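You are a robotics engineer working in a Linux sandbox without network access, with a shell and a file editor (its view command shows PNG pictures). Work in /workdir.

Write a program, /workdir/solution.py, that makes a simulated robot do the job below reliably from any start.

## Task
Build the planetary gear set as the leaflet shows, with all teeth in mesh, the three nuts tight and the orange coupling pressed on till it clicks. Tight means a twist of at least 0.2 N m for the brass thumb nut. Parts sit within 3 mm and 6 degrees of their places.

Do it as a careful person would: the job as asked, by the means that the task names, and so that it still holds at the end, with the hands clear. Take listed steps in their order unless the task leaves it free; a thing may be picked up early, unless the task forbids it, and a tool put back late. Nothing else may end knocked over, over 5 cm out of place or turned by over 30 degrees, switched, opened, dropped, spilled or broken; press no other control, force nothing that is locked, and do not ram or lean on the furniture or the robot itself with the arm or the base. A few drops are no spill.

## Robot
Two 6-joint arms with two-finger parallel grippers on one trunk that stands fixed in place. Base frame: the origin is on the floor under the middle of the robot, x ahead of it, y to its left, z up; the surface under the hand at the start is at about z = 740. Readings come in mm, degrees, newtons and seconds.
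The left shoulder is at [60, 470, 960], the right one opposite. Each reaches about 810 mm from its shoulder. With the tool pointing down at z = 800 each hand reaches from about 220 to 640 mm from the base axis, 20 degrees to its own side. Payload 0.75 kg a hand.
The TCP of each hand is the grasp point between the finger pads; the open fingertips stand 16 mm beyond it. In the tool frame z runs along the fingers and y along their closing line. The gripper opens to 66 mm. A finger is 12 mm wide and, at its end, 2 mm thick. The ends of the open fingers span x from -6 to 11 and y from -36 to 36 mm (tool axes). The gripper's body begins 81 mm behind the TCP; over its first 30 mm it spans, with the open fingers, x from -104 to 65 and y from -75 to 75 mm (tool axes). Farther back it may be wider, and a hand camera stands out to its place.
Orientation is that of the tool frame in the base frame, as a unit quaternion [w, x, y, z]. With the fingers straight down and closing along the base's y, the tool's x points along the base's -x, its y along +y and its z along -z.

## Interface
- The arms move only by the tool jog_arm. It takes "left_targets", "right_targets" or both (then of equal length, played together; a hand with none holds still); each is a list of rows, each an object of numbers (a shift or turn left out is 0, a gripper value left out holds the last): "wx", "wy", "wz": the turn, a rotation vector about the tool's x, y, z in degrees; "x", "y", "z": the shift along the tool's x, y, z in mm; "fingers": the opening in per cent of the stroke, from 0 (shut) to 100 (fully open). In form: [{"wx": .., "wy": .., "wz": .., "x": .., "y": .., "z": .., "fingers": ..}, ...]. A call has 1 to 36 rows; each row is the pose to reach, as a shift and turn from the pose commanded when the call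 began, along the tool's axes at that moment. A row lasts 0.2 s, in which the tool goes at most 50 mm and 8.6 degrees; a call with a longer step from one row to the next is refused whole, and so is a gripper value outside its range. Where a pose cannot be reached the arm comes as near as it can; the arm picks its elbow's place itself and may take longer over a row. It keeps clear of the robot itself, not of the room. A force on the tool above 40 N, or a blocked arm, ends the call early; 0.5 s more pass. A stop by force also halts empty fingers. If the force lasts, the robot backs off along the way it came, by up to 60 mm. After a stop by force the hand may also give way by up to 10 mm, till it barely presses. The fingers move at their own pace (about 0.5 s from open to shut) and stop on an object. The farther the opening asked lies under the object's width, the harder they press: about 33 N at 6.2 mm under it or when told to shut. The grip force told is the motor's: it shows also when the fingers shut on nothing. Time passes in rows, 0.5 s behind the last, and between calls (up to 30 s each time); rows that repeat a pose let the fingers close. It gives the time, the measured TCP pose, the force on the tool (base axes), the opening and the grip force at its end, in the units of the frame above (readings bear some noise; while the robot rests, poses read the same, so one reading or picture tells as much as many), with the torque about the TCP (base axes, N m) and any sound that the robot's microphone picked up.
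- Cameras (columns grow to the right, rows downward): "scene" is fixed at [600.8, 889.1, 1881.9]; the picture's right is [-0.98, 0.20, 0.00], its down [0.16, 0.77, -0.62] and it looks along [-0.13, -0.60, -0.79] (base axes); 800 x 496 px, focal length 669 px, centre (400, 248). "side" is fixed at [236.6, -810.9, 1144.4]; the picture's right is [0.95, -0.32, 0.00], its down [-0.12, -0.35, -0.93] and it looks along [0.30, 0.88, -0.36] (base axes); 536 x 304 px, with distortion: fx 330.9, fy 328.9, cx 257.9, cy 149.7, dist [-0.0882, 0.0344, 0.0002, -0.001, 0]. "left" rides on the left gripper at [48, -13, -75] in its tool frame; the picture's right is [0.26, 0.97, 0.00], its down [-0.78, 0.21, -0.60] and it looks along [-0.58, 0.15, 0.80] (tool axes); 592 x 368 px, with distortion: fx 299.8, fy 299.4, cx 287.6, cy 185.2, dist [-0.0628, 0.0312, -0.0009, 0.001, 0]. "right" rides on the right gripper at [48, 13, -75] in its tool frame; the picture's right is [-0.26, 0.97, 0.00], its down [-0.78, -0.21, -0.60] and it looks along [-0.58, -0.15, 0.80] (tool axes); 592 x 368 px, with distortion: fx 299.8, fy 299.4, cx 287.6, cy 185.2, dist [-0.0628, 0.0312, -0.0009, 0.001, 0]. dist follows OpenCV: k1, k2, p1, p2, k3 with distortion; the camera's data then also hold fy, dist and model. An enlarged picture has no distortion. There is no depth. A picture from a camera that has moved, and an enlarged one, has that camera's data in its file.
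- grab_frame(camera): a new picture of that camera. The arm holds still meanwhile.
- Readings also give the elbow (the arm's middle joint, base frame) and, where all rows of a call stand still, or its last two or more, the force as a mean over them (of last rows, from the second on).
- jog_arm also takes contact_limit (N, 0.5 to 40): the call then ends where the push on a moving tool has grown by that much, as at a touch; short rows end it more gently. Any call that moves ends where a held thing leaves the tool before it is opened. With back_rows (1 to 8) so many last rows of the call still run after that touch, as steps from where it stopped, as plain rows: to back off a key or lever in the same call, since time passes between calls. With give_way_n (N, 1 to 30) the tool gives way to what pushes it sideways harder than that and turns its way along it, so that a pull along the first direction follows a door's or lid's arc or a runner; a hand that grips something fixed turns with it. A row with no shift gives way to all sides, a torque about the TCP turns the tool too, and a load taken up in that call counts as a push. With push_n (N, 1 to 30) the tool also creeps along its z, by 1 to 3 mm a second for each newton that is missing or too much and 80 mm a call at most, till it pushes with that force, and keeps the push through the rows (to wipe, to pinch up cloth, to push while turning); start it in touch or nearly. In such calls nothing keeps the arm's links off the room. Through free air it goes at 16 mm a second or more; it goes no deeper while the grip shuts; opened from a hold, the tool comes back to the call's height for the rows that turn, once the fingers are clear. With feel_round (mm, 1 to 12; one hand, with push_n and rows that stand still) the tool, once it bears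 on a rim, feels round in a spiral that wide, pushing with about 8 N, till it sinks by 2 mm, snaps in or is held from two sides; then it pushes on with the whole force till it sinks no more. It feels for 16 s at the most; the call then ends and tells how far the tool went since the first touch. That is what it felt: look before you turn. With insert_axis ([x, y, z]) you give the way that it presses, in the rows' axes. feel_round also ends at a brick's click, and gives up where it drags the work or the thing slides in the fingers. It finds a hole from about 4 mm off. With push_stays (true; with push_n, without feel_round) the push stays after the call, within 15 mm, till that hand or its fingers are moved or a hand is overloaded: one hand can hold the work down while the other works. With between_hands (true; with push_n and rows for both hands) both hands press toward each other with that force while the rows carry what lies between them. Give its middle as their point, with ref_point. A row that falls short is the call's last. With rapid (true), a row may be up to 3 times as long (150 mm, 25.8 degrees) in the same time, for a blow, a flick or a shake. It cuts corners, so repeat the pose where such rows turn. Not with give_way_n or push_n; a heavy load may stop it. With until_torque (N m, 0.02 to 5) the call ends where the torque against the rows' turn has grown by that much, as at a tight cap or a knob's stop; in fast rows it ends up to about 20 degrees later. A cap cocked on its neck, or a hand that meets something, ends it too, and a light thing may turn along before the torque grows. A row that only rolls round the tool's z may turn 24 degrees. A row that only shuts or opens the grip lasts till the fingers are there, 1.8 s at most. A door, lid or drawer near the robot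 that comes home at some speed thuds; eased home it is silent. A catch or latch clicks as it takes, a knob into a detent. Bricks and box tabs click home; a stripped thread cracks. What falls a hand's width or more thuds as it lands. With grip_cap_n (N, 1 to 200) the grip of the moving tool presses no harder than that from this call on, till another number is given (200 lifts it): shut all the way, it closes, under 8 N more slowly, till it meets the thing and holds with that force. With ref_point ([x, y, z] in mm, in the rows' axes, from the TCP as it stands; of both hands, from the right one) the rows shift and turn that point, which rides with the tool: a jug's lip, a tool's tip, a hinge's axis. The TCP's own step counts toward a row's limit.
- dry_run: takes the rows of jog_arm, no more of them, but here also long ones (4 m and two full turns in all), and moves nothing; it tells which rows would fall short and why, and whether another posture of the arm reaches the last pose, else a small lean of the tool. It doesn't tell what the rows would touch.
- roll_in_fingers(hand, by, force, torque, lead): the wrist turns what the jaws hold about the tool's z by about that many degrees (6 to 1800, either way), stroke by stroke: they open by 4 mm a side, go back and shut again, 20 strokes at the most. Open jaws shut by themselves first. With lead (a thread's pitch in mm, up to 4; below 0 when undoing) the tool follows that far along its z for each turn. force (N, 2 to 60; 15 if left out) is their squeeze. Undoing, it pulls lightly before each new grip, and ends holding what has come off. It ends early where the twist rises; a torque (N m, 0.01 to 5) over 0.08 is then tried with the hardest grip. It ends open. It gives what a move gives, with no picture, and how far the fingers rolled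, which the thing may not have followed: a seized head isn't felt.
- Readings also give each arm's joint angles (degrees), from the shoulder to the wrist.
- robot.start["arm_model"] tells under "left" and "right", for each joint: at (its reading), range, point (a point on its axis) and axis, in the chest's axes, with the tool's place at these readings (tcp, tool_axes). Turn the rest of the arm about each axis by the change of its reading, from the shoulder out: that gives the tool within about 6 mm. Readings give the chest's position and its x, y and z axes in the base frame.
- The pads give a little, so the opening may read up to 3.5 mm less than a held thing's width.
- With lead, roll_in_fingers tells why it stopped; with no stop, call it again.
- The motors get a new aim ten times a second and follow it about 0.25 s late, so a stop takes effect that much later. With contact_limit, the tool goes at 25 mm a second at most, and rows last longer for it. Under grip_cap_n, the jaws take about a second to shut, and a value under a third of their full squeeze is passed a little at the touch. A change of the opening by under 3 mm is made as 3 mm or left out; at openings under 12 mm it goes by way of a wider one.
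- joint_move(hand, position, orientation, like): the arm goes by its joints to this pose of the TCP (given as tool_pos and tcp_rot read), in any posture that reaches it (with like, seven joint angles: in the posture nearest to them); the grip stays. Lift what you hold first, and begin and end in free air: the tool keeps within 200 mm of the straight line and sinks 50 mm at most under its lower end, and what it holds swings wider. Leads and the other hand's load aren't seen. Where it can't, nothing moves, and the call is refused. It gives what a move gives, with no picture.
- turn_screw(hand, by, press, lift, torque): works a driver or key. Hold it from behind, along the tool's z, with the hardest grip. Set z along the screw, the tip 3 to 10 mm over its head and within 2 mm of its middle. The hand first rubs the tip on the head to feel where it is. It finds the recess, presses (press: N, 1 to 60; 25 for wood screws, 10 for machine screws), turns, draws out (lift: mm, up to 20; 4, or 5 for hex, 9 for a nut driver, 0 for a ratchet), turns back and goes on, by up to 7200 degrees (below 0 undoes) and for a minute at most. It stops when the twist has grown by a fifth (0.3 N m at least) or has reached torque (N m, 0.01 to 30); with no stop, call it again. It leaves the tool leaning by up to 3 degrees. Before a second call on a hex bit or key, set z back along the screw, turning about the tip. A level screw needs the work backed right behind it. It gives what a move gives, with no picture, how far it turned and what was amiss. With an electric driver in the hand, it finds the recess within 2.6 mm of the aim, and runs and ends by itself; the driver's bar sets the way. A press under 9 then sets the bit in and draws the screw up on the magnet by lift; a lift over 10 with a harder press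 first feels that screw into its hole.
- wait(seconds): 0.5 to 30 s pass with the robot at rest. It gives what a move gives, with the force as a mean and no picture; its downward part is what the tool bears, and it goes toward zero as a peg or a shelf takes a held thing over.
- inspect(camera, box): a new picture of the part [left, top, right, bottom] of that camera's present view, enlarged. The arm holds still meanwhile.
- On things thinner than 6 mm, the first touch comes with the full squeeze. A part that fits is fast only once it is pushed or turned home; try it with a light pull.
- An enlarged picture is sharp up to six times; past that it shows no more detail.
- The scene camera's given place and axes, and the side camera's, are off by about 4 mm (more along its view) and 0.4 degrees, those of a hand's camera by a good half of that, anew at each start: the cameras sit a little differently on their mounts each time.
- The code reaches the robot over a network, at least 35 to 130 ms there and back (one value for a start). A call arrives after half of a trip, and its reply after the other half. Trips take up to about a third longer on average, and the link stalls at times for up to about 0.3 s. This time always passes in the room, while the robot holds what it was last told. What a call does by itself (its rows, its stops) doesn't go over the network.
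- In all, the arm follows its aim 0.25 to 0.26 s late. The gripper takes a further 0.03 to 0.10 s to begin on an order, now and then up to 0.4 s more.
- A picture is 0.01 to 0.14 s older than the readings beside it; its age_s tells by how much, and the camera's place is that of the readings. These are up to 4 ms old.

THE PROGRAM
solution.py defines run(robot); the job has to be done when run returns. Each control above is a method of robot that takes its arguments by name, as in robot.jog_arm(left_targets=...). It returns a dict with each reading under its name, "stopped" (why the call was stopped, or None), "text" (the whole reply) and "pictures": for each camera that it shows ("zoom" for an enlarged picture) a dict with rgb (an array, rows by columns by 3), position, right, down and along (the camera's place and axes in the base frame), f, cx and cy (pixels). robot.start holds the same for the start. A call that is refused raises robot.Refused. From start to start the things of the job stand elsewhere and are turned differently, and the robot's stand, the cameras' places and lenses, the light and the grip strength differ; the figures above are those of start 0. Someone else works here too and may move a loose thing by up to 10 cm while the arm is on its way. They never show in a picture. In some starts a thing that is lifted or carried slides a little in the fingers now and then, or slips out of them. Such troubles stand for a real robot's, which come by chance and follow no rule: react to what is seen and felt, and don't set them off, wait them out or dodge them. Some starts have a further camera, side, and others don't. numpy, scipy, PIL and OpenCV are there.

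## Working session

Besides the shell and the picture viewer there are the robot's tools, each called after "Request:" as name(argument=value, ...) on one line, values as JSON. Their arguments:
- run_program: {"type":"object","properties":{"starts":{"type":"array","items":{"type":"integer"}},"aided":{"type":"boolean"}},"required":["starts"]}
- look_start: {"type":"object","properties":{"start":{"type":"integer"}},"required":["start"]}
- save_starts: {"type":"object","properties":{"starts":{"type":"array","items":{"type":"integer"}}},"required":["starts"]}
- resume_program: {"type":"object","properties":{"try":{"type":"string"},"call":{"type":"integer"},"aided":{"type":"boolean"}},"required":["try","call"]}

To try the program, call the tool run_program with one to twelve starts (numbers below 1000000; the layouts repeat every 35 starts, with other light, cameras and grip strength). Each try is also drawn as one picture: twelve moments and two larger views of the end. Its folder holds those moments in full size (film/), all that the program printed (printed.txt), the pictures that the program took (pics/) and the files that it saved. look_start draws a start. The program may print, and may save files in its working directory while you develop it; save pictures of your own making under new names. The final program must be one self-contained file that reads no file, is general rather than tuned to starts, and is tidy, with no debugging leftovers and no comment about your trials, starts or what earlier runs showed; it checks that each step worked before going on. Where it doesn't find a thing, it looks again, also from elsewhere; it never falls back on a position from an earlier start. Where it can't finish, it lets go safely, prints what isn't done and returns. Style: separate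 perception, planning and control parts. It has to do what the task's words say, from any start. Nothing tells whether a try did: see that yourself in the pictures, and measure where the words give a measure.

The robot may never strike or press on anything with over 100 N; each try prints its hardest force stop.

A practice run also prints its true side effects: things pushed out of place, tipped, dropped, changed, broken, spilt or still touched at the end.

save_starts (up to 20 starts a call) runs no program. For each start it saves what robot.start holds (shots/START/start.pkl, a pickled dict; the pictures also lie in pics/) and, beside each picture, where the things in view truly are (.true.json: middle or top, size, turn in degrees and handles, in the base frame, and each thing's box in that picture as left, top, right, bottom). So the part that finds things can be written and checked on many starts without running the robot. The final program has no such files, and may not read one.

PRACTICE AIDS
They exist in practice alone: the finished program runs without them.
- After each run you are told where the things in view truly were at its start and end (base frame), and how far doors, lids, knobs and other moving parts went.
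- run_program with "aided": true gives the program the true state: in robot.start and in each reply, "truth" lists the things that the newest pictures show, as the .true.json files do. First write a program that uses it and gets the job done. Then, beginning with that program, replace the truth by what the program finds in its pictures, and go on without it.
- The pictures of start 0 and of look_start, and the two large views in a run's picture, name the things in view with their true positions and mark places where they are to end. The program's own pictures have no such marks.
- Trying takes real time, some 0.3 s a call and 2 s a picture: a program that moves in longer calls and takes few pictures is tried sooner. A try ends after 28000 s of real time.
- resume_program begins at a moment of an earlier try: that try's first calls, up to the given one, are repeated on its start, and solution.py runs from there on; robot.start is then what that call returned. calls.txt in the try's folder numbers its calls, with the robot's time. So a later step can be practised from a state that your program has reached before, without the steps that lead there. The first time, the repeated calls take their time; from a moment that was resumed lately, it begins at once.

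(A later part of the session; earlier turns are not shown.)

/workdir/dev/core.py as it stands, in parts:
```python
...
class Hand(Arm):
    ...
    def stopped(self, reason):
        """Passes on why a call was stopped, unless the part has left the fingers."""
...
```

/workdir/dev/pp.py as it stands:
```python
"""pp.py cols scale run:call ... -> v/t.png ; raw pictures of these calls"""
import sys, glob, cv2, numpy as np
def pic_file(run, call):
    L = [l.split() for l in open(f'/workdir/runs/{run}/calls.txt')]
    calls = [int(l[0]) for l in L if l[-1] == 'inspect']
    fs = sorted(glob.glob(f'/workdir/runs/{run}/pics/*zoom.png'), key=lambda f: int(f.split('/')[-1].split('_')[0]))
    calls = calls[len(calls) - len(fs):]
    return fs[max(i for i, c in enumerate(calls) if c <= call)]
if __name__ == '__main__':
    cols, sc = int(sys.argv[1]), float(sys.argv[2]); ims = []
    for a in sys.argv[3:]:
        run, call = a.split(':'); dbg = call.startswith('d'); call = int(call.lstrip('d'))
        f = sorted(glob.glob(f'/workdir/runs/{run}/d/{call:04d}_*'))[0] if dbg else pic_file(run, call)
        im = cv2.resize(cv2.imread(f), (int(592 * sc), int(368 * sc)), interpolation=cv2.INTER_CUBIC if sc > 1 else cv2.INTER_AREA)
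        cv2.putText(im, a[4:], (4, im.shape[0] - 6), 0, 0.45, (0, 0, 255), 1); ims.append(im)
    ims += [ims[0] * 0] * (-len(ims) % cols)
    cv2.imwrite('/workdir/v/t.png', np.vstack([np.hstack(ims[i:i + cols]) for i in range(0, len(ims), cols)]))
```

```bash
cd /workdir; W=170 dev/lg 047_start94 745 830 | head -70; tail -5 runs/047_start94/log.txt | cut -c1-200; ls runs/047_start94 runs/047_start94/d | tail -30
```

```text
 747 1134.2 roll 150 Tz -0.13 w 24.5 True
 748 1135.2 roll 2 Tz 0.2 w 24.5 False
 749 1136.1 roll 2 Tz 0.36 w 24.5 False
 750 1137.1 roll 2 Tz 0.34 w 24.8 False
 751 1138.1 roll 2 Tz 0.41 w 24.8 False
 757 1145.8 asm 0.66 n438 [0.5 -0.8 0.2] carrier 0.00 59.1
 758 1145.8 seated 0.91 n80 [-0.8 0. -0.2 -0.4 -0.3 -0.]
 758 1145.8 MOUNT left thumb nut (400 30) cost 0.7 head -97 lean 0 -> (464 100)
 760 1151.8 loose 0.84 [-0.5 -0.9 0.1 -0. 0. -0.]
 764 1156.6 gripped w 24.5 F 32.9 err [1. -1.6 0.9]
 766 1158.4 held 0.11 n75 [-1. -0.3 1. -11.3 1.8 0.1]
 767 1159.7 !! STOP stopped in row 1 (left hand): the held thing left the tool; the commanded pose is now the measured one
 767 1159.7 ~off l [-65.4 -71. -71.7] [-9.92, 6.84, 1.21, -0.2, -8.26, 44.91] sag [-0.0, 0.0, -0.0, 0.2, 0.1, -0.1] False
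 767 1159.7 !! MISHAP the thumb nut slipped out of the fingers
 767 1159.7 SEARCH thumb nut
 771 1164.5 identify (365 42) a748 r22 thumb nut [0.07, -0.66] | thumb nut 0.50 n80 planet gear 0.41 n88 planet pin 0.31 n82 0.6s
 771 1164.5 scanned left (379 74) missing 0
 771 1164.5 MOUNT left thumb nut (364 42) cost 0.3 head -70 lean 0 -> (464 100)
 773 1169.7 loose 0.43 [0.2 -0.3 -0.3 0. -0. -0.]
 773 1169.7 !! MISHAP the thumb nut is not where it was
 773 1169.7 SEARCH thumb nut
 776 1173.0 identify (365 44) a740 r22 thumb nut [0.08, -0.67] | planet gear 0.48 n88 thumb nut 0.48 n80 bronze bush 0.31 n102 0.7s
 777 1173.0 identify (685 -155) a121 r11 orange coupling [0.31, -0.21] | orange coupling 0.85 n64 thumb nut 0.36 n20 planet gear 0.24 n75 0.3s
 777 1173.0 scanned left (346 88) missing 0
 777 1173.0 MOUNT left thumb nut (364 42) cost 0.3 head -70 lean 0 -> (464 100)
 779 1177.6 loose 0.41 [0.6 -0.8 -0.1 -0. 0. 0.]
 779 1177.6 !! MISHAP the thumb nut is not where it was
 779 1177.6 SEARCH thumb nut
 782 1180.9 identify (364 43) a734 r22 thumb nut [0.09, -0.66] | thumb nut 0.52 n80 planet gear 0.43 n87 bronze bush 0.33 n102 0.7s
 782 1180.9 scanned left (349 88) missing 0
 782 1180.9 MOUNT left thumb nut (364 42) cost 0.3 head -70 lean 0 -> (464 100)
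 784 1186.2 loose 0.46 [-0.8 1.2 0.6 -0. -0. 0.]
 784 1186.2 !! MISHAP the thumb nut is not where it was
 784 1186.2 SEARCH thumb nut
 787 1189.5 identify (365 44) a752 r22 thumb nut [0.08, -0.66] | thumb nut 0.49 n80 planet gear 0.47 n88 bronze bush 0.33 n101 0.7s
 787 1189.5 scanned left (345 85) missing 0
 787 1189.5 MOUNT left thumb nut (364 42) cost 0.3 head -70 lean 0 -> (464 100)
 789 1193.8 loose 0.46 [0.9 -0.2 -0.3 0. -0. -0.]
 789 1193.8 !! MISHAP the thumb nut is not where it was
 789 1193.8 SEARCH thumb nut
 792 1197.1 identify (364 43) a744 r22 thumb nut [0.09, -0.67] | thumb nut 0.49 n80 planet gear 0.45 n88 bronze bush 0.31 n102 0.7s
 792 1197.1 scanned left (348 87) missing 0
 792 1197.1 MOUNT left thumb nut (364 42) cost 0.3 head -70 lean 0 -> (464 100)
 794 1201.4 loose 0.38 [0.9 -0.5 -0. 0. -0. 0.]
 794 1201.4 !! MISHAP the thumb nut is not where it was
 794 1201.4 SEARCH thumb nut
 797 1204.7 identify (365 43) a739 r22 None | thumb nut 0.46 n80 planet gear 0.46 n88 bronze bush 0.29 n101 0.7s
 797 1204.7 scanned left (346 87) missing 1
 800 1208.8 identify (363 43) a704 r21 thumb nut [0.08, -0.65] | thumb nut 0.53 n80 planet gear 0.41 n87 bronze bush 0.33 n101 0.7s
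 800 1208.8 scanned left (329 64) missing 0
 800 1208.8 MOUNT left thumb nut (364 42) cost 0.3 head -70 lean 0 -> (464 100)
 802 1213.8 loose 0.43 [-0.4 1.5 0.7 -0. -0. 0.]
 802 1213.8 !! MISHAP the thumb nut is not where it was
 802 1213.8 SEARCH thumb nut
 805 1217.1 identify (364 43) a733 r22 thumb nut [0.09, -0.67] | planet gear 0.49 n88 thumb nut 0.48 n80 bronze bush 0.29 n101 0.7s
 805 1217.1 scanned left (346 87) missing 0
 805 1217.1 MOUNT left thumb nut (364 42) cost 0.3 head -70 lean 0 -> (464 100)
 807 1221.3 loose 0.45 [0.9 -0.7 -0.3 0. 0. 0.]
 807 1221.3 !! MISHAP the thumb nut is not where it was
 807 1221.3 SEARCH thumb nut
 810 1224.7 identify (364 43) a740 r22 thumb nut [0.08, -0.67] | thumb nut 0.49 n80 planet gear 0.46 n88 bronze bush 0.33 n101 0.7s
 810 1224.7 scanned left (346 88) missing 0
 810 1224.7 MOUNT left thumb nut (364 42) cost 0.3 head -70 lean 0 -> (464 100)
 812 1229.0 loose 0.42 [-0.4 1.2 0.6 -0. -0. -0.]
 812 1229.0 !! MISHAP the thumb nut is not where it was
 812 1229.0 SEARCH thumb nut
 815 1232.3 identify (364 43) a729 r22 None | planet gear 0.48 n88 thumb nut 0.38 n80 bronze bush 0.31 n101 0.7s
 815 1232.3 scanned left (347 88) missing 1
 818 1236.5 identify (364 43) a706 r21 None | planet gear 0.53 n88 thumb nut 0.47 n80 bronze bush 0.33 n102 0.6s
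 818 1236.5 scanned left (330 63) missing 1
 820 1242.3 scanned left (378 80) missing 1
 823 1247.5 scanned left (401 374) missing 1
 826 1250.4 identify (365 44) a822 r23 thumb nut [0.08, -0.63] | thumb nut 0.59 n80 planet gear 0.36 n84 planet pin 0.27 n81 0.7s
 826 1250.4 scanned left (296 307) missing 0
 827 1255.7 END real 2397 cpu 131
0724_seated.jpg
0728_seated.jpg
0732_seated.jpg
0736_seated.jpg
0740_seated.jpg
0744_seated.jpg
0758_seated.jpg
0760_loose.jpg
0766_held.jpg
0771_id.jpg
0773_loose.jpg
0776_id.jpg
0777_id.jpg
0779_loose.jpg
0782_id.jpg
0784_loose.jpg
0787_id.jpg
0789_loose.jpg
0792_id.jpg
0794_loose.jpg
0797_id.jpg
0800_id.jpg
0802_loose.jpg
0805_id.jpg
0807_loose.jpg
0810_id.jpg
0812_loose.jpg
0815_id.jpg
0818_id.jpg
0826_id.jpg
```

```bash
cd /workdir; W=170 dev/lg 047_start73 674 700 | head -50; awk '$1>=680 && $1<=690' runs/047_start73/texts.txt | python3 -c "
import sys,re
for l in sys.stdin:
    n=l.split()[0]
    t=l.replace('\\\\n','\n')
    print(n, re.findall(r'right_tool_pos.*|right_joint angles.*|right hand out.*|stopped.*',t))
"
```

```text
 675 1118.8 loose 0.82 [-4.6 -1.8 0.4 -0. 0.2 -0.]
 678 1122.8 gripped w 28.7 F 32.3 err [0.9 -1.3 1.3]
 679 1124.6 ~off r [-0.3 -2.2 -3.4] [-0.04, 0.22, 0.2, -1.27, -0.34, 1.02] sag [0.0, 0.1, 0.0, -0.4, 0.4, 0.2] True
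 680 1124.6 held 0.70 n127 [-0.7 -0.1 -0.1 -0.4 -0.1 0.]
 682 1127.9 ~off r [57.6 221. 41.1] [6.73, -13.85, 19.39, 1.09, -65.09, -65.84] sag [0.0, -4.0, 4.0, 0.3, -4.0, -4.0] True
 683 1127.9 held 0.67 n127 [0.1 0. -0. 0.2 0. 0.4]
 686 1144.7 sink 6.0 [-10.7 111.9 31.9 -1.4 -2.2 30.] F [-12.5 -3. 3.1]
 688 1158.1 sink -3.0 [-11.5 116.4 37. -0.2 -2.3 30.2] F [-11. -2.9 2.2]
 690 1172.2 sink -6.0 [-10.3 108.9 19. -1.9 -2.5 30.1] F [-8.5 -1.4 2.8]
 690 1172.2 !! MISHAP the carrier top does not come down on the table
 693 1183.1 ~off r [-5. 79. 63.9] [24.07, 14.76, -54.3, -56.0, 44.18, 60.02] sag [4.0, 4.0, -4.0, -4.0, 4.0, 4.0] True
 694 1183.1 held 0.35 n131 [-3.4 3. 1. 5.5 14.5 3.7]
 696 1190.4 sink 6.0 [4.7 27.6 67.3 18.4 26.8 -5.3] F [16.7 -1.6 -4.3]
 698 1199.9 sink -3.0 [0.6 31.5 60.9 18.4 27.3 -5.2] F [14.3 -2.3 -3.6]
 700 1209.1 sink -6.0 [0.2 32.5 59.1 18. 27.2 -5.] F [14. -1.3 -4.2]
 700 1209.1 !! MISHAP the carrier top does not come down on the table
681 ['right_tool_pos: [643.6, -334.5, 822.7]', 'right_joint angles: [14.1, 37.9, 0.0, 93.4, -42.1, 4.4, 42.2]', "right hand out of reach, approached as far as the arm can: row 7 (row 7: the arm can't take that pose from this posture; short by 16.0 mm and 2.0 degrees)"]
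682 ['right_tool_pos: [644.0, -334.7, 823.4]', 'right_joint angles: [14.1, 37.8, 0.0, 93.6, -50.2, 4.1, 50.3]']
684 ['right_tool_pos: [635.2, -328.9, 821.0]', 'right_joint angles: [14.1, 37.1, 0.0, 95.8, -45.4, 1.6, 43.1]', "right hand out of reach, approached as far as the arm can: row 1 (row 1: the arm can't take that pose from this posture; short by 13.0 mm and 5.0 degrees)"]
685 ['right_tool_pos: [656.7, -413.6, 817.4]', 'right_joint angles: [14.1, 41.9, 0.0, 88.6, -75.7, 27.9, 96.9]']
686 ['right_tool_pos: [672.1, -491.3, 796.0]', 'right_joint angles: [11.6, 56.5, 0.0, 64.1, -60.1, 56.1, 99.5]']
687 ['right_tool_pos: [691.7, -446.0, 805.6]', 'right_joint angles: [14.1, 55.0, 0.0, 64.6, -60.5, 48.8, 93.0]']
688 ['right_tool_pos: [675.3, -488.8, 801.0]', 'right_joint angles: [11.6, 56.0, 0.0, 63.8, -59.7, 55.6, 99.6]']
689 ['right_tool_pos: [695.2, -441.3, 811.7]', 'right_joint angles: [14.3, 54.4, 0.0, 64.6, -60.3, 47.8, 92.8]']
690 ['right_tool_pos: [669.9, -492.8, 783.3]', 'right_joint angles: [11.5, 57.6, 0.0, 64.7, -61.5, 55.3, 101.2]']
```

```bash
cd /workdir; python dev/pp.py 3 0.8 047_start94:d760 047_start94:d766 047_start94:d771 047_start94:d773 047_start94:d784 047_start94:d826; W=170 dev/lg 047_start73 668 676; sed -n 1,174p src/d_parts.py
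```

```text
 668 1107.3 held 0.88 n166 [0. -0. -0. -0. -0. 0.]
 669 1108.8 sink 6.0 [-0.6 0.2 6.1 -0.1 0.2 -0.1] F [-4.3 -1.9 2.6]
 670 1110.6 sink -3.0 [-0.6 0.1 0.4 -0.1 0.2 -0.] F [-7.9 -2.5 9.1]
 673 1114.4 CARRY right carrier top (771 -314) cost 13.1 head 12 lean 47 -> (590 -550)
 675 1118.8 loose 0.82 [-4.6 -1.8 0.4 -0. 0.2 -0.]


STUDS = [polar(66, angle)[:2] for angle in (60, 180, 300)]
PIN_HOLES = [polar(30, angle)[:2] for angle in (0, 120, 240)]
BLOCK_HOLES = {(-87.5, 0, 4): 5.4, (-53.5, 0, 4): 5.4, (-19.5, 0, 4): 5.4, (50.3, 0, 4): 10.4}       # their floors and radii


def eared_disc(low, high, bore=0.0, hole=3.35):
    """The outline that housing, ring gear and cover share: a round wall with an ear for each stud."""
    shape = Shape().solid(56, low, high, bore=bore)
    for stud in STUDS:
        angle = bearing_of(stud)
        shape.arc(56, high, start=angle + 12, end=angle + 108, count=20)
        shape.arc(9.9, high, stud, angle - 90, angle + 90, count=8).arc(hole, high, stud, count=8)
        shape.solid(10, low, high, stud, bore=hole).solid(6.5, low, high, stud * 56 / 66)
    return shape


def housing_shape():
    shape = eared_disc(0, 53.9, bore=46, hole=3).post(56, 14, 51, count=4)
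    shape.arc(46, 53.9, count=60).arcs((46, 30.1), (21.4, 34.7), (25.7, 35.8), count=24).solid(25.7, 30, 35.8, bore=21.6)
    shape.slab(-88, 80, -80, 80, 12)
    for stud in STUDS:
        shape.post(3, 57, 97, stud, count=8).arc(1.95, 101, stud, count=6).solid(3, 54, 101, stud)
    return shape


def spider(shape, hub, end, low, high):
    """Adds the three arms of the carrier or its top."""
    for hole in PIN_HOLES:
        along = pose(about_z(bearing_of(hole)))
        for side in (-end, end):
            shape.line(apply(along, [hub, side, high]), apply(along, [27, side, high]), count=5)
        shape.solid(end, low, high, hole * 0.5).solid(end - 2, low, high, hole * 0.6)
    return shape


def carrier_shape():
    shape = Shape().arcs((4, 44.1), (6, 41), (10, 24.7), count=18).post(6, 26, 40, count=4)
    shape.solid(6, 25, 41).solid(4, 41, 44.1).solid(10, 0, 24.7).solid(16, 10, 15.2)
    for hole in PIN_HOLES:
        shape.arc(5.15, 22.1, hole, count=12).arc(6.2, 23.1, hole, count=12).arc(10.05, 22.7, hole, count=20)
        shape.post(10, 11, 21, hole, count=3).solid(10, 10, 22.7, hole, bore=6.2)
    return spider(shape, 15, 9.5, 10, 15.2)


def carrier_top_shape():
    shape = Shape().arcs((9.5, 9.2), (15.05, 8.9), (9.5, 0.5), count=28).solid(15, 0, 8.9, bore=9.5)
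    for hole in PIN_HOLES:
        angle = bearing_of(hole)
        shape.arc(5.45, 3.7, hole, count=16).arc(9.5, 3.7, hole, angle - 90, angle + 90, count=12)
        shape.solid(9.5, 0, 3.7, hole, bore=5.45)
        along = pose(about_z(angle))
        for side in (-9.5, 9.5):
            shape.line(apply(along, [14, side, 3.7]), apply(along, [30, side, 3.7]), count=5)
        shape.solid(7.5, 0, 3.7, hole * 0.57)
    return shape


def bearing_shape(bore, radius, height, seal):
    shape = Shape().arcs((bore + 0.75, height), (seal[0], height), (seal[1], height), (radius - 1.05, height))
    shape.arcs((radius, height - 1), (radius, 0.9), (bore, 0.9), count=24).post(radius, 2, height - 2, count=3)
    return shape.solid(radius, 0.9, height - 1, bore=bore)


def pin_shape():
    return Shape().arcs((3.55, 33), (5, 30.8), (5, 1.5), count=24).post(5, 3, 29, count=10).solid(5, 1.5, 30.8).solid(3.55, 0, 33)


def bush_shape():
    shape = Shape().arcs((5.35, 17.1), (7.2, 16.6), (11, 1.6)).post(7.2, 3, 15, count=5)
    return shape.solid(7.2, 0, 16.6, bore=5.3).solid(11, 0, 1.6, bore=7)


def planet_shape():
    shape = Shape().arcs((8.25, 15.2), (12.4, 15.2), count=40).arc(7.45, 1.7, count=16)
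    return shape.solid(12.4, 0, 15.2, bore=7.6).solid(17, 0, 12, bore=13)


def ring_shape():
    return eared_disc(0, 18, bore=47.4).arc(47.4, 18, count=60).solid(48, 0, 15, bore=43.6)


def sun_shape():
    shape = Shape().arcs((3.1, 70.9), (4.7, 68.6), (6.4, 59.8), (7.4, 58.4), (8.5, 20.8), count=20).arc(12.4, 15.1, count=40)
    shape.post(7.4, 23, 57, count=8).solid(3.1, 68, 70.9).solid(4.7, 58, 68.6).solid(7.4, 20, 58.4).solid(8.5, 15, 20.8)
    return shape.solid(12.4, 0, 15.1).solid(17, 0, 12, bore=13)


def cover_shape():
    shape = eared_disc(0, 19.3).arcs((8.95, 27.2), (17.7, 31.2), (22.9, 31.6)).arc(23, 19.4, count=20)
    return shape.solid(23, 19, 31.6, bore=17.8).solid(18, 19, 27.2, bore=9)


def nut_shape():
    shape = Shape().arcs((3.35, 15), (12, 15), count=36).post(12.9, 2, 13, count=4)
    return shape.solid(12.9, 1, 14, bore=3.3).solid(12, 0, 15, bore=3.3)


def coupling_shape():
    shape = Shape().arcs((16.75, 29), (18.75, 27), (18.75, 17), count=40).post(18.75, 18, 26, count=3)
    return shape.solid(16.75, 27, 29).solid(18.75, 17, 27).solid(11, 0, 17)


def parts_block_shape():
    shape = Shape().slab(-107.5, 107.5, -26, 26, 16)
    for floor, radius in BLOCK_HOLES.items():
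        shape.arc(radius, 16, floor, count=int(radius) + 6).solid(radius + 11, 0, 16, floor, bore=radius)
    return shape


class Kind:
    """A kind of thing.

    grip: the width that the fingers hold and the height of their tips on the part;
    seat: the height of its foot in the housing;
    catches: the heights over its seat at which it may catch on its way down;
    period: the turn after which its outline is the same (0 for round parts);
    teeth: their number, on a gear that must be turned to mesh; weight: in newtons;
    hue: the logarithms of red and of blue over green on its top, counted from the table's.
    """

    def __init__(self, name, shape, grip=None, seat=0.0, catches=(), period=0, teeth=0, count=1, weight=0.8, hue=(-0.13, 0.25)):
        self.name, self.shape, self.grip, self.seat, self.catches = name, shape, grip, seat, catches
        self.period, self.teeth, self.count, self.weight, self.hue = period, teeth, count, weight, hue
        self.pitch = 360 / teeth if teeth else period
        self.radius, self.height = float(np.linalg.norm(shape.crown[:, :2], axis=1).max()), float(shape.crown[:, 2].max())
        self.sway = 0.25 * self.radius               # how far its rim may drop when it slips in the fingers
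        self.bounds = np.array([polar(self.radius, angle, z) for angle in range(0, 360, 45) for z in (0, self.height)])


HOUSING = Kind('gear housing', housing_shape(), (10, 42), period=360, weight=0)
PARTS_BLOCK = Kind('parts block', parts_block_shape(), period=360, hue=(-0.5, 0.5))
LARGE_BEARING = Kind('large bearing', bearing_shape(10, 21, 12, (13.3, 17.8)), (42, 6.5), 30, (5.8,))
CARRIER = Kind('planet carrier', carrier_shape(), (12, 29), 31, (11,), period=120, weight=1.9)
PIN = Kind('planet pin', pin_shape(), (10, 20), 46.5, (7.6,), count=3)
BUSH = Kind('bronze bush', bush_shape(), (14.4, 7), 54.2, (25,), count=3, hue=(0.17, -0.35))
PLANET = Kind('planet gear', planet_shape(), (33, 4), 56, (23, 15.4), teeth=15, count=3)
RING = Kind('ring gear', ring_shape(), (12, 5), 54, (47, 17.5), period=120, weight=5.8)
SUN = Kind('sun gear shaft', sun_shape(), (14.8, 34), 55.4, (18.8, 15), teeth=15, weight=1.8)
CARRIER_TOP = Kind('carrier top', carrier_top_shape(), (30, 4.2), 71.4, (55, 7.7), period=120)
COVER = Kind('housing cover', cover_shape(), (46, 22), 71.5, (40, 29), period=120, weight=3.4, hue=(-0.38, 0.12))
SMALL_BEARING = Kind('small bearing', bearing_shape(7.5, 17.5, 11, (10.55, 14.65)), (35, 5.3), 99.2, (28, 17), hue=(0.55, 0.03))
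NUT = Kind('thumb nut', nut_shape(), (25.5, 4), 90.9, (12.5,), count=3, hue=(0.06, -0.55))
COUPLING = Kind('orange coupling', coupling_shape(), (37.5, 17), 115.6, (11,), hue=(0.22, -0.12))
TOP_HOLE = Kind('hole of the carrier top', Shape().solid(9.5, 0, 3.7), (0, 2))
LEAFLET = [LARGE_BEARING, CARRIER, PIN, BUSH, PLANET, RING, SUN, CARRIER_TOP, COVER, SMALL_BEARING, NUT, COUPLING]
RIDGES = (11.0, 13.4, 14.4, 15.4), 15.15            # radii on a gear's hub and along its teeth's flat ridges; their height
THREAD_PITCH = 1.0
NUT_TORQUE = 0.3                                    # N m as read, of which the wrist's own friction takes up to 0.08


class Thing:
    """One part, where it was last seen."""

    def __init__(self, kind, placed):
        self.kind, self.pose, self.mounted = kind, placed, False
        self.failures = []                          # the arms and headings with which a step failed on it

    def gap_to(self, point):
        """How far, seen from above, a point lies from this thing."""
        return float(np.linalg.norm(self.crown[:, :2] - point[:2], axis=1).min())

    @property
    def position(self):
        return self.pose[:3, 3]

    @property
    def crown(self):
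        return apply(self.pose, self.kind.shape.crown)

    @property
    def bounds(self):
        return apply(self.pose, self.kind.bounds)
```

View /workdir/v/t.png

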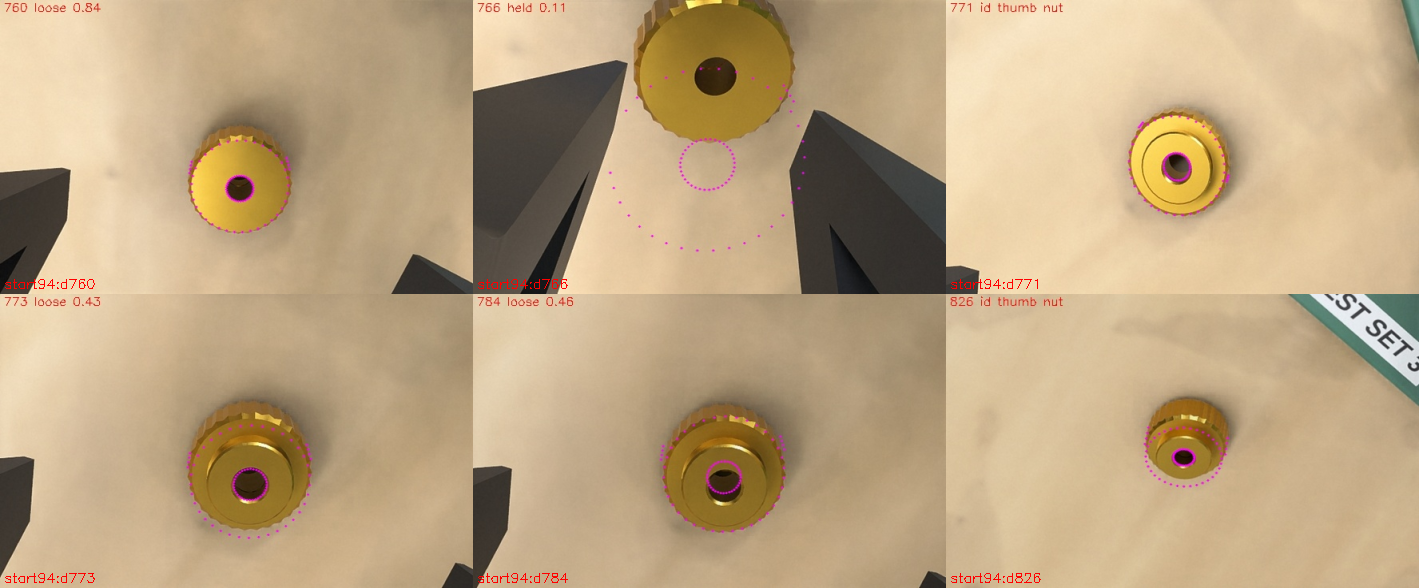

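```bash
cd /workdir; for d in runs/0[34]*_start*; do [ -f $d/log.txt ] || continue; n=$(grep -c "slipped out" $d/log.txt); [ $n -gt 0 ] && { echo -n "$(basename $d): "; grep "slipped out" $d/log.txt | awk '{printf "%s:%s_%s ", $1,$6,$7}'; echo " => $(grep -E 'built|Not mounted|Stopping' $d/printed.txt | head -1 | cut -c1-70)"; }; done; ls -d runs/04[2-7]* | wc -l
```

```text
040_start47: 641:thumb_nut  => Stopping: time limit.
040_start48: 707:thumb_nut  => Stopping: too many mishaps.
040_start49: 504:ring_gear  => Stopping: no ring gear was found.
040_start51: 572:ring_gear  => Stopping: no ring gear was found.
040_start52: 538:ring_gear  => Stopping: no ring gear was found.
040_start54: 135:planet_gear 530:ring_gear  => Stopping: too many mishaps.
040_start55: 719:thumb_nut  => Stopping: time limit.
046_start59: 476:ring_gear  => Stopping: no ring gear was found.
046_start61: 763:ring_gear  => Stopping: too many mishaps.
046_start77: 742:thumb_nut  => The gear set is built.
047_start72: 344:planet_gear  => The gear set is built.
047_start73: 747:carrier_top  => Stopping: no carrier top was found.
047_start74: 382:planet_gear  => The gear set is built.
047_start94: 767:thumb_nut  => Stopping: too many mishaps.
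29
```

```bash
cd /workdir; cat src/c_shape.py src/e_fit.py
```

```text
# ======================================================================== the shapes of the parts and the gripper

class Shape:
    """What a thing looks like: its sharp edges, its round posts and the upright solids that it is made of."""

    def __init__(self):
        self.points, self.tangents = np.zeros((0, 3)), np.zeros((0, 3))
        self.posts, self.solids, self.slabs = [], [], []

    def _add(self, points, tangents):
        self.points, self.tangents = np.vstack([self.points, points]), np.vstack([self.tangents, tangents])
        return self

    def arc(self, radius, z, centre=(0, 0), start=0.0, end=360.0, count=32):
        angles = np.radians(start + (end - start) * (np.arange(count) + 0.5) / count)
        out = np.stack([np.cos(angles), np.sin(angles), 0 * angles], 1)
        return self._add(out * radius + [centre[0], centre[1], z], np.cross(UP, out))

    def arcs(self, *profile, count=32):
        for radius, z in profile:
            self.arc(radius, z, count=count)
        return self

    def line(self, a, b, count=6):
        a, b = np.asarray(a, float), np.asarray(b, float)
        return self._add(a + (np.arange(count)[:, None] + 0.5) / count * (b - a), np.tile(unit(b - a), (count, 1)))

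    def post(self, radius, low, high, centre=(0, 0), count=6):
        self.posts.append((centre[0], centre[1], radius, low, high, count))
        return self

    def solid(self, radius, low, high, centre=(0, 0), bore=0.0):
        self.solids.append((centre[0], centre[1], bore, radius, low, high))
        return self

    def slab(self, x0, x1, y0, y1, high):
        corners = [(x0, y0, high), (x1, y0, high), (x1, y1, high), (x0, y1, high)]
        for a, b in zip(corners, corners[1:] + corners[:1]):
            self.line(a, b, count=10)
        self.slabs.append((x0, x1, y0, y1, high))
        return self

    def include(self, other, where):
        """Takes in another shape that stands upright at this pose."""
        self._add(apply(where, other.points), other.tangents @ where[:3, :3].T)
        for x, y, radius, low, high, count in other.posts:
            self.post(radius, low + where[2, 3], high + where[2, 3], apply(where, [x, y, low]), count)
        for x, y, bore, radius, low, high in other.solids:
            self.solid(radius, low + where[2, 3], high + where[2, 3], apply(where, [x, y, low]), bore)
        return self

    def crown(self):
        """Points all over the tops of the solids and slabs."""
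        discs = [polar(ring, angle, high) + [x, y, 0] for x, y, bore, radius, _, high in self.solids
                 for ring in np.linspace(radius, bore, math.ceil((radius - bore) / 7) + 1)
                 for angle in np.linspace(0, 360, int(ring * 1.5) + 2)[1:]]
        flats = [(x, y, high) for x0, x1, y0, y1, high in self.slabs
                 for x in np.linspace(x0, x1, int((x1 - x0) / 8)) for y in np.linspace(y0, y1, int((y1 - y0) / 8))]
        return np.array(discs + flats)

    def faces(self):
        """Points well within the tops of the solids and slabs."""
        discs = [polar((radius + bore) / 2, angle, high) + [x, y, 0] for x, y, bore, radius, _, high in self.solids
                 for angle in np.linspace(0, 360, int(radius + bore) + 4)[1:]]
        flats = [(x, y, high) for x0, x1, y0, y1, high in self.slabs for x in np.linspace(x0 + 5, x1 - 5, 12) for y in (y0 + 5, y1 - 5)]
        return np.array(discs + flats)

    def hulls(self):
        """The corners of each solid and slab."""
        return ([np.array([polar(radius, angle, z) + [x, y, 0] for angle in range(0, 360, 20) for z in (low, high)])
                 for x, y, _, radius, low, high in self.solids]
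                + [np.array(list(itertools.product((x0, x1), (y0, y1), (0, high))), float) for x0, x1, y0, y1, high in self.slabs])

    def edges_from(self, eye):
        """Edge points and their tangents, with the posts' outlines as seen from eye."""
        points, tangents = [self.points], [self.tangents]
        for x, y, radius, low, high, count in self.posts:
            distance = math.hypot(eye[0] - x, eye[1] - y)
            spread = math.degrees(math.acos(min(radius / max(distance, 1e-6), 1.0)))
            for side in (-1, 1):
                foot = polar(radius, bearing_of([eye[0] - x, eye[1] - y]) + side * spread) + [x, y, 0]
                points.append(foot + np.outer(low + (high - low) * (np.arange(count) + 0.5) / count, UP))
                tangents.append(np.tile(UP, (count, 1)))
        return np.vstack(points), np.vstack(tangents)

    def hides(self, points, eye, margin=-0.25):
        """Which of the points (in this shape's frame) lie behind one of its solids."""
        if not self.solids:
            return np.zeros(len(points), bool)
        x, y, bore, radius, low, high = np.array(self.solids).T[:, :, None]
        ray = eye - points
        rise = np.where(np.abs(ray[:, 2]) < 1e-6, 1e-6, ray[:, 2])
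        first, last = (low - margin - points[:, 2]) / rise, (high + margin - points[:, 2]) / rise
        first, last = np.maximum(np.minimum(first, last), 0), np.minimum(np.maximum(first, last), 1)
        px, py = points[:, 0] - x, points[:, 1] - y
        closest = np.clip(-(px * ray[:, 0] + py * ray[:, 1]) / (ray[:, 0] ** 2 + ray[:, 1] ** 2 + 1e-9), first, last)

        def off_axis(t):
            return np.hypot(px + t * ray[:, 0], py + t * ray[:, 1])

        farthest = np.maximum(off_axis(first), off_axis(last))
        return ((first < last) & (off_axis(closest) < radius + margin) & (farthest > bore - margin)).any(0)


class Block:
    """A convex piece of the gripper, given by sections (z, least x, most x, least y, most y)."""

    def __init__(self, *sections):
        self.corners = np.array([(x, y, z) for z, x0, x1, y0, y1 in sections for x in (x0, x1) for y in (y0, y1)], float)
        self.planes = np.unique(ConvexHull(self.corners).equations.round(5), axis=0)

    def meets(self, points, rays, margin):
        """Which of the segments from the points along the rays come within margin of the block."""
        gap = points @ self.planes[:, :3].T + self.planes[:, 3] - margin
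        rate = np.broadcast_to(rays @ self.planes[:, :3].T, gap.shape)
        crossing = -gap / np.where(np.abs(rate) < 1e-9, 1e-9, rate)
        return np.where(rate <= -1e-9, crossing, 0).max(1, initial=0) < np.where(rate > -1e-9, crossing, 1).min(1, initial=1)


class Gripper:
    """The gripper at one opening, in the tool's frame."""

    FINGER = Block((TIP, -2, 8, 0, 2), (-39, -22, 20, 7, 25), (-54, -27, 29, 7, 27), (-81, -22, 24, 7, 27))
    BODY = (Block((-76, -26, 28, -77, 77), (-105, -33, 35, -77, 77)),                 # the fingers' rail
            Block((-81, -108, 35, -28, 28), (-200, -108, 35, -28, 28)),               # the motor and its bracket
            Block((-64, 35, 68, -28, 28), (-90, 35, 68, -28, 28)))                    # the camera
    PINCH = np.array([3.0, 0.0, TIP - 3])            # the middle of the fingertips' hold
    UNDERSIDE = np.array([(3, y, TIP) for y in (-25, 25)] + [(x, y, -76) for x in (-26, 28) for y in (-77, 0, 77)]
                         + [(x, y, z) for x, z in ((68, -64), (-108, -81), (-65, -81)) for y in (-28, 28)], float)

    def __init__(self, opening):
        self.opening = opening

    def fingers_meet(self, points, rays, margin):
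        out = np.array([0, self.opening / 2, 0])
        return (self.FINGER.meets(points - out, rays, margin)
                | self.FINGER.meets(points * [1, -1, 1] - out, rays * [1, -1, 1], margin))

    def hides(self, points, eye):
        return self.fingers_meet(points, eye - points, 0.8)

    def clearance(self, tool, points):
        """How far, in a few grades, the gripper stays from things that reach from the table up to these points."""
        points, down = apply(inverse(tool), points), -300 * tool[2, :3]
        headroom = apply(tool, self.UNDERSIDE[2:])[:, 2].min() - TABLE
        for margin in (7.0, 4.0, 2.0, 0.7):
            met = [block.meets(points, down, 1.5 * margin + 3) for block in self.BODY]
            points = points[np.any(met, axis=0) | self.fingers_meet(points, down, margin)]
            if not len(points) and headroom > 1.5 * margin + 3:
                return margin
        return 0.0


# ======================================================================== perception

Fit = collections.namedtuple('Fit', 'pose score count information')
Patch = collections.namedtuple('Patch', 'area spot radius mask whole')
WOOD = np.float32([0.15, -0.26])                    # a hue: the logarithms of red and of blue over green


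def looseness(spread, frame=np.eye(4), pivot=None):
    """Covariance of a twist in frame, for these spreads of shift and turn in the pivot's frame."""
    change = np.eye(6) if pivot is None else twists_from(frame, pivot)
    return change @ np.diag(np.square(spread)) @ change.T


class Picture:
    """An undistorted picture from a hand's camera, and the fitting of shapes to its edges."""

    def __init__(self, data, model, opening):
        self.rgb, self.model, self.gripper = data['rgb'], model, Gripper(opening)
        self.f, self.centre = float(data['f']), np.array([data['cx'] - 0.5, data['cy'] - 0.5])
        self.size = np.array(self.rgb.shape[1::-1])
        axes = Rotation.from_matrix(np.array([data['right'], data['down'], data['along']], float).T).as_matrix()
        self.joints = solve_joints(model.side, pose(axes, data['position']) @ inverse(MOUNTS[model.side]))
        self.camera = model.tool(self.joints) @ model.mount
        self.tone = cv2.GaussianBlur(np.log(self.rgb.astype(np.float32) + 20), (0, 0), 0.9)
        self._directions = {}

    @property
    def tool(self):
        return self.camera @ inverse(self.model.mount)

    def pixels(self, points, camera=None):
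        points = apply(inverse(self.camera if camera is None else camera), points)
        return points[..., :2] / np.maximum(points[..., 2:], 1.0) * self.f + self.centre

    def on_level(self, pixel, z):
        """The point at height z that a pixel shows."""
        ray = self.camera[:3, :3] @ np.r_[(np.asarray(pixel) - self.centre) / self.f, 1.0]
        return self.camera[:3, 3] + ray * (z - self.camera[2, 3]) / min(ray[2], -0.05)

    def scale(self, point):
        """Pixels to the millimetre at a point."""
        return self.f / max(apply(inverse(self.camera), point)[2], 20.0)

    def hull_of(self, points):
        return cv2.convexHull(np.clip(self.pixels(points), -3e4, 3e4).astype(np.int32))

    def inside(self, pixels):
        return ((pixels > 2) & (pixels < self.size - 3)).all(-1)

    def fingers(self):
        """Where the fingers cover the picture."""
        mask = np.zeros(self.rgb.shape[:2], np.uint8)
        for side in (1, -1):
            corners = (Gripper.FINGER.corners + [0, self.gripper.opening / 2, 0]) * [1, side, 1]
            cv2.fillConvexPoly(mask, self.hull_of(apply(self.tool, corners)), 1)
        return cv2.dilate(mask, np.ones((int(self.f / 40), int(self.f / 40)), np.uint8)) > 0

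    def directions(self, shrink):
        """Doubled edge direction at each pixel of the shrunk picture; its length tells how clear the edge is."""
        if shrink not in self._directions:
            tone = cv2.resize(self.tone, None, fx=1 / shrink, fy=1 / shrink, interpolation=cv2.INTER_AREA)
            self._directions[shrink] = edge_directions(tone)
        return self._directions[shrink]

    def hue(self):
        """The hue of each pixel, counted from the table's."""
        hue = self.tone[..., [0, 2]] - self.tone[..., 1:2]
        wood = (np.abs(hue - WOOD).max(2) < 0.13) & (self.tone[..., 1] > 4.3)
        return hue - (np.median(hue[wood], axis=0) if wood.mean() > 0.05 else WOOD)

    def odd(self):
        """Where the picture shows something other than bare table: another hue, or a sharp edge."""
        slope = np.mean(cv2.Sobel(self.tone, -1, 1, 0, scale=0.125) ** 2 + cv2.Sobel(self.tone, -1, 0, 1, scale=0.125) ** 2, axis=2)
        return (np.linalg.norm(self.hue, axis=2) > 0.17) | (slope > 0.055 ** 2)

    def view_depth(self):
        """How many pixels each pixel lies from the fingers and from the picture's border."""
        return cv2.distanceTransform(np.pad(~self.fingers[2:-2, 2:-2], 2).astype(np.uint8), cv2.DIST_L2, 3)

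    def sample(self, image, points, camera=None):
        pixels = np.clip(np.round(self.pixels(points, camera)), 0, self.size - 1).astype(int)
        return image[pixels[..., 1], pixels[..., 0]]

    def covered(self, things, margin):
        """Where these things, and margin round them, cover the picture."""
        mask = np.zeros(self.rgb.shape[:2], np.uint8)
        for thing in things:
            if (thing.position - self.camera[:3, 3]) @ self.camera[:3, 2] > 50:
                for hull in thing.kind.shape.hulls:
                    outline = self.hull_of(apply(thing.pose, hull))
                    cv2.fillConvexPoly(mask, outline, 1)
                    cv2.polylines(mask, [outline], True, 1, int(2 * margin * self.scale(thing.position)) + 1)
        return mask > 0

    def in_sight(self, points, hiders):
        eye = self.camera[:3, 3]
        seen = (np.abs(self.pixels(points) - self.size / 2) < self.size).all(1) & ((points - eye) @ self.camera[:3, 2] > 10)
        for shape, placed in [(self.gripper, self.tool), *hiders]:
            back = inverse(placed)
            seen[seen] = ~shape.hides(apply(back, points[seen]), apply(back, eye))
        return seen

    def outline(self, shape, placed, hiders=()):
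        """A shape's edge points (in its frame), their pixels and normals, and which of them are in sight."""
        points, tangents = shape.edges_from(apply(inverse(placed), self.camera[:3, 3]))
        spots = apply(placed, points)
        pixels = self.pixels(spots)
        along = self.pixels(spots + 0.1 * tangents @ placed[:3, :3].T) - pixels
        normals = along[:, ::-1] * [1, -1] / np.maximum(np.linalg.norm(along, axis=1), 1e-9)[:, None]
        return points, pixels, normals, self.in_sight(spots, [(shape, placed), *hiders])

    def edge_offsets(self, pixels, normals, reach):
        """Offset along each normal to the likeliest edge within reach, and how clear that edge is."""
        span = int(math.ceil(reach)) + 2
        steps = np.arange(-span, span + 0.1, 0.5, dtype=np.float32)
        profile = 0
        for side in (-1.5, 0, 1.5):
            start = pixels + side * normals[:, ::-1] * [1, -1]
            grid = (start[:, None] + steps[None, :, None] * normals[:, None]).astype(np.float32)
            profile = profile + cv2.remap(self.tone, grid, None, cv2.INTER_LINEAR, borderMode=cv2.BORDER_REPLICATE)
        slope = np.linalg.norm(profile[:, 2:] - profile[:, :-2], axis=2) / 3
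        before, here, after, steps = slope[:, :-2], slope[:, 1:-1], slope[:, 2:], steps[2:-2]
        clear = here ** 2 / (here ** 2 + 0.03 ** 2)
        merit = np.where((here >= before) & (here > after), clear * here ** 0.25 * np.exp(-(steps / reach) ** 2), 0)
        best, rows = merit.argmax(1), np.arange(len(pixels))
        before, here, after = before[rows, best], here[rows, best], after[rows, best]
        fine = 0.25 * (before - after) / np.minimum(before - 2 * here + after, -1e-9)
        return steps[best] + np.clip(fine, -0.25, 0.25), clear[rows, best] * (merit[rows, best] > 0)

    def slide(self, shape, guesses, reach, hiders=(), keep=3, grain=1.0):
        """Slides each guessed pose over its level, by up to reach; gives the poses that match the edges best."""
        scale = self.scale(guesses[0][:3, 3])
        shrink = int(np.clip(round(0.75 * grain * scale), 1, 8))
        field, span, found = self.directions(shrink), int(reach * scale / shrink) + 1, []
        for guess in guesses:
            points, pixels, normals, seen = self.outline(shape, guess, hiders)
            if seen.sum() < 8:
                continue
            cells, normals = np.round((pixels[seen] + 0.5) / shrink - 0.5).astype(int), normals[seen]
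            low, high = cells.min(0), cells.max(0) + 1
            template = np.zeros((high[1] - low[1], high[0] - low[0], 2), np.float32)
            doubled = np.stack([normals[:, 0] ** 2 - normals[:, 1] ** 2, 2 * normals[:, 0] * normals[:, 1]], 1)
            np.add.at(template, (cells[:, 1] - low[1], cells[:, 0] - low[0]), doubled)
            window = cv2.warpAffine(field, np.float32([[1, 0, span - low[0]], [0, 1, span - low[1]]]),
                                    tuple(int(v) for v in high - low + 2 * span), flags=cv2.INTER_NEAREST)
            scores = cv2.matchTemplate(window, template, cv2.TM_CCORR) / seen.sum()
            middle = apply(guess, points[seen].mean(0))
            for _ in range(keep):
                _, score, _, peak = cv2.minMaxLoc(scores)
                cv2.circle(scores, peak, 3, -1.0, -1)
                target = self.on_level(self.pixels(middle) + (np.array(peak) - span) * shrink, middle[2])
                found.append((score, shifted(guess, target - middle)))
        return [match[1] for match in sorted(found, key=lambda match: -match[0])[:keep]]

    def refine(self, shape, placed, loose, hiders=(), prior=None, reaches=(1.2, 0.8, 0.5, 0.3, 0.3)):
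        """Draws a shape onto the picture's edges. It may leave its prior pose as the covariance loose allows."""
        prior, stiffness = placed if prior is None else prior, np.linalg.inv(loose)
        scale = self.scale(apply(placed, shape.points.mean(0)))
        for reach in np.clip(np.array(reaches) * scale, 2.0, 14.0):
            points, pixels, normals, seen = self.outline(shape, placed, hiders)
            seen &= self.inside(pixels)
            if seen.sum() < 8:
                return Fit(placed, 0.0, 0, np.zeros((6, 6)))
            offsets, clear = self.edge_offsets(pixels[seen], normals[seen], reach)
            slope = self.pixel_slope(placed, points[seen], normals[seen])
            drift, step = pose_twist(inverse(prior) @ placed), np.zeros(6)
            for width in (reach, 0.6 * reach, 0.35 * reach):
                weights = clear / (1 + ((offsets - slope @ step) / width) ** 2) ** 2
                information = slope.T @ (slope * weights[:, None])
                step = np.linalg.solve(information + stiffness, slope.T @ (weights * offsets) - stiffness @ drift)
            placed = placed @ twist_pose(step)
        score = np.mean(clear * np.exp(-((offsets - slope @ step) / max(1.0, 0.15 * scale)) ** 2))
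        return Fit(placed, float(score), int(seen.sum()), information)

    def pixel_slope(self, placed, points, normals):
        """How a twist of the shape, in its own frame, moves each edge point along its normal."""
        relative = inverse(self.camera) @ placed
        spots = apply(relative, points)
        depth = spots[:, 2:]
        pull = np.hstack([normals, -(normals * spots[:, :2]).sum(1, keepdims=True) / depth]) * self.f / depth
        pull = pull @ relative[:3, :3]
        return np.hstack([pull, np.radians(np.cross(points, pull))])

    def turn_to_teeth(self, kind, fit, hiders):
        """Turns a gear's fit till its x axis runs along a tooth: there the tone of its hub goes on outward."""
        if not kind.teeth:
            return fit
        (radii, height), steps = RIDGES, np.arange(24)
        angles = np.arange(24 * kind.teeth) * kind.pitch / 24
        points = apply(fit.pose, [[polar(radius, angle, height) for angle in angles] for radius in radii])
        pixels = self.pixels(points)
        seen = self.in_sight(points.reshape(-1, 3), [(kind.shape, fit.pose), *hiders]).reshape(len(radii), -1)
        seen = (seen & self.inside(pixels)).all(0).reshape(-1, 24)
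        tones = cv2.remap(self.tone, pixels.astype(np.float32), None, cv2.INTER_LINEAR)
        alike = np.exp(-np.square((tones[1:] - tones[0]) / 0.05).mean(2)).mean(0).reshape(-1, 24)
        alike = (alike * seen).sum(0) / np.maximum(seen.sum(0), 3)
        alike = np.exp(-np.square(wrap(steps[:, None] - steps, 24) / 1.7)) @ alike / 3
        aside = wrap(steps - alike.argmax(), 24)
        if alike.max() - alike[np.abs(aside) > 4].max() < 0.08:
            return fit
        weights = np.maximum(alike - (alike.max() + np.median(alike)) / 2, 0) * (np.abs(aside) <= 4)
        phase = wrap(alike.argmax() + weights @ aside / weights.sum(), 24) * kind.pitch / 24
        return fit._replace(pose=fit.pose @ pose(about_z(phase)))


def merit_of(fit):
    return fit.score * fit.count / (fit.count + 10)


def edge_directions(tone):
    gx, gy = cv2.Sobel(tone, -1, 1, 0, scale=0.125), cv2.Sobel(tone, -1, 0, 1, scale=0.125)
    xx, yy, xy = (gx * gx).sum(2), (gy * gy).sum(2), (gx * gy).sum(2)
    return np.dstack([xx - yy, 2 * xy]) / (xx + yy + 0.03 ** 2)[..., None]
```

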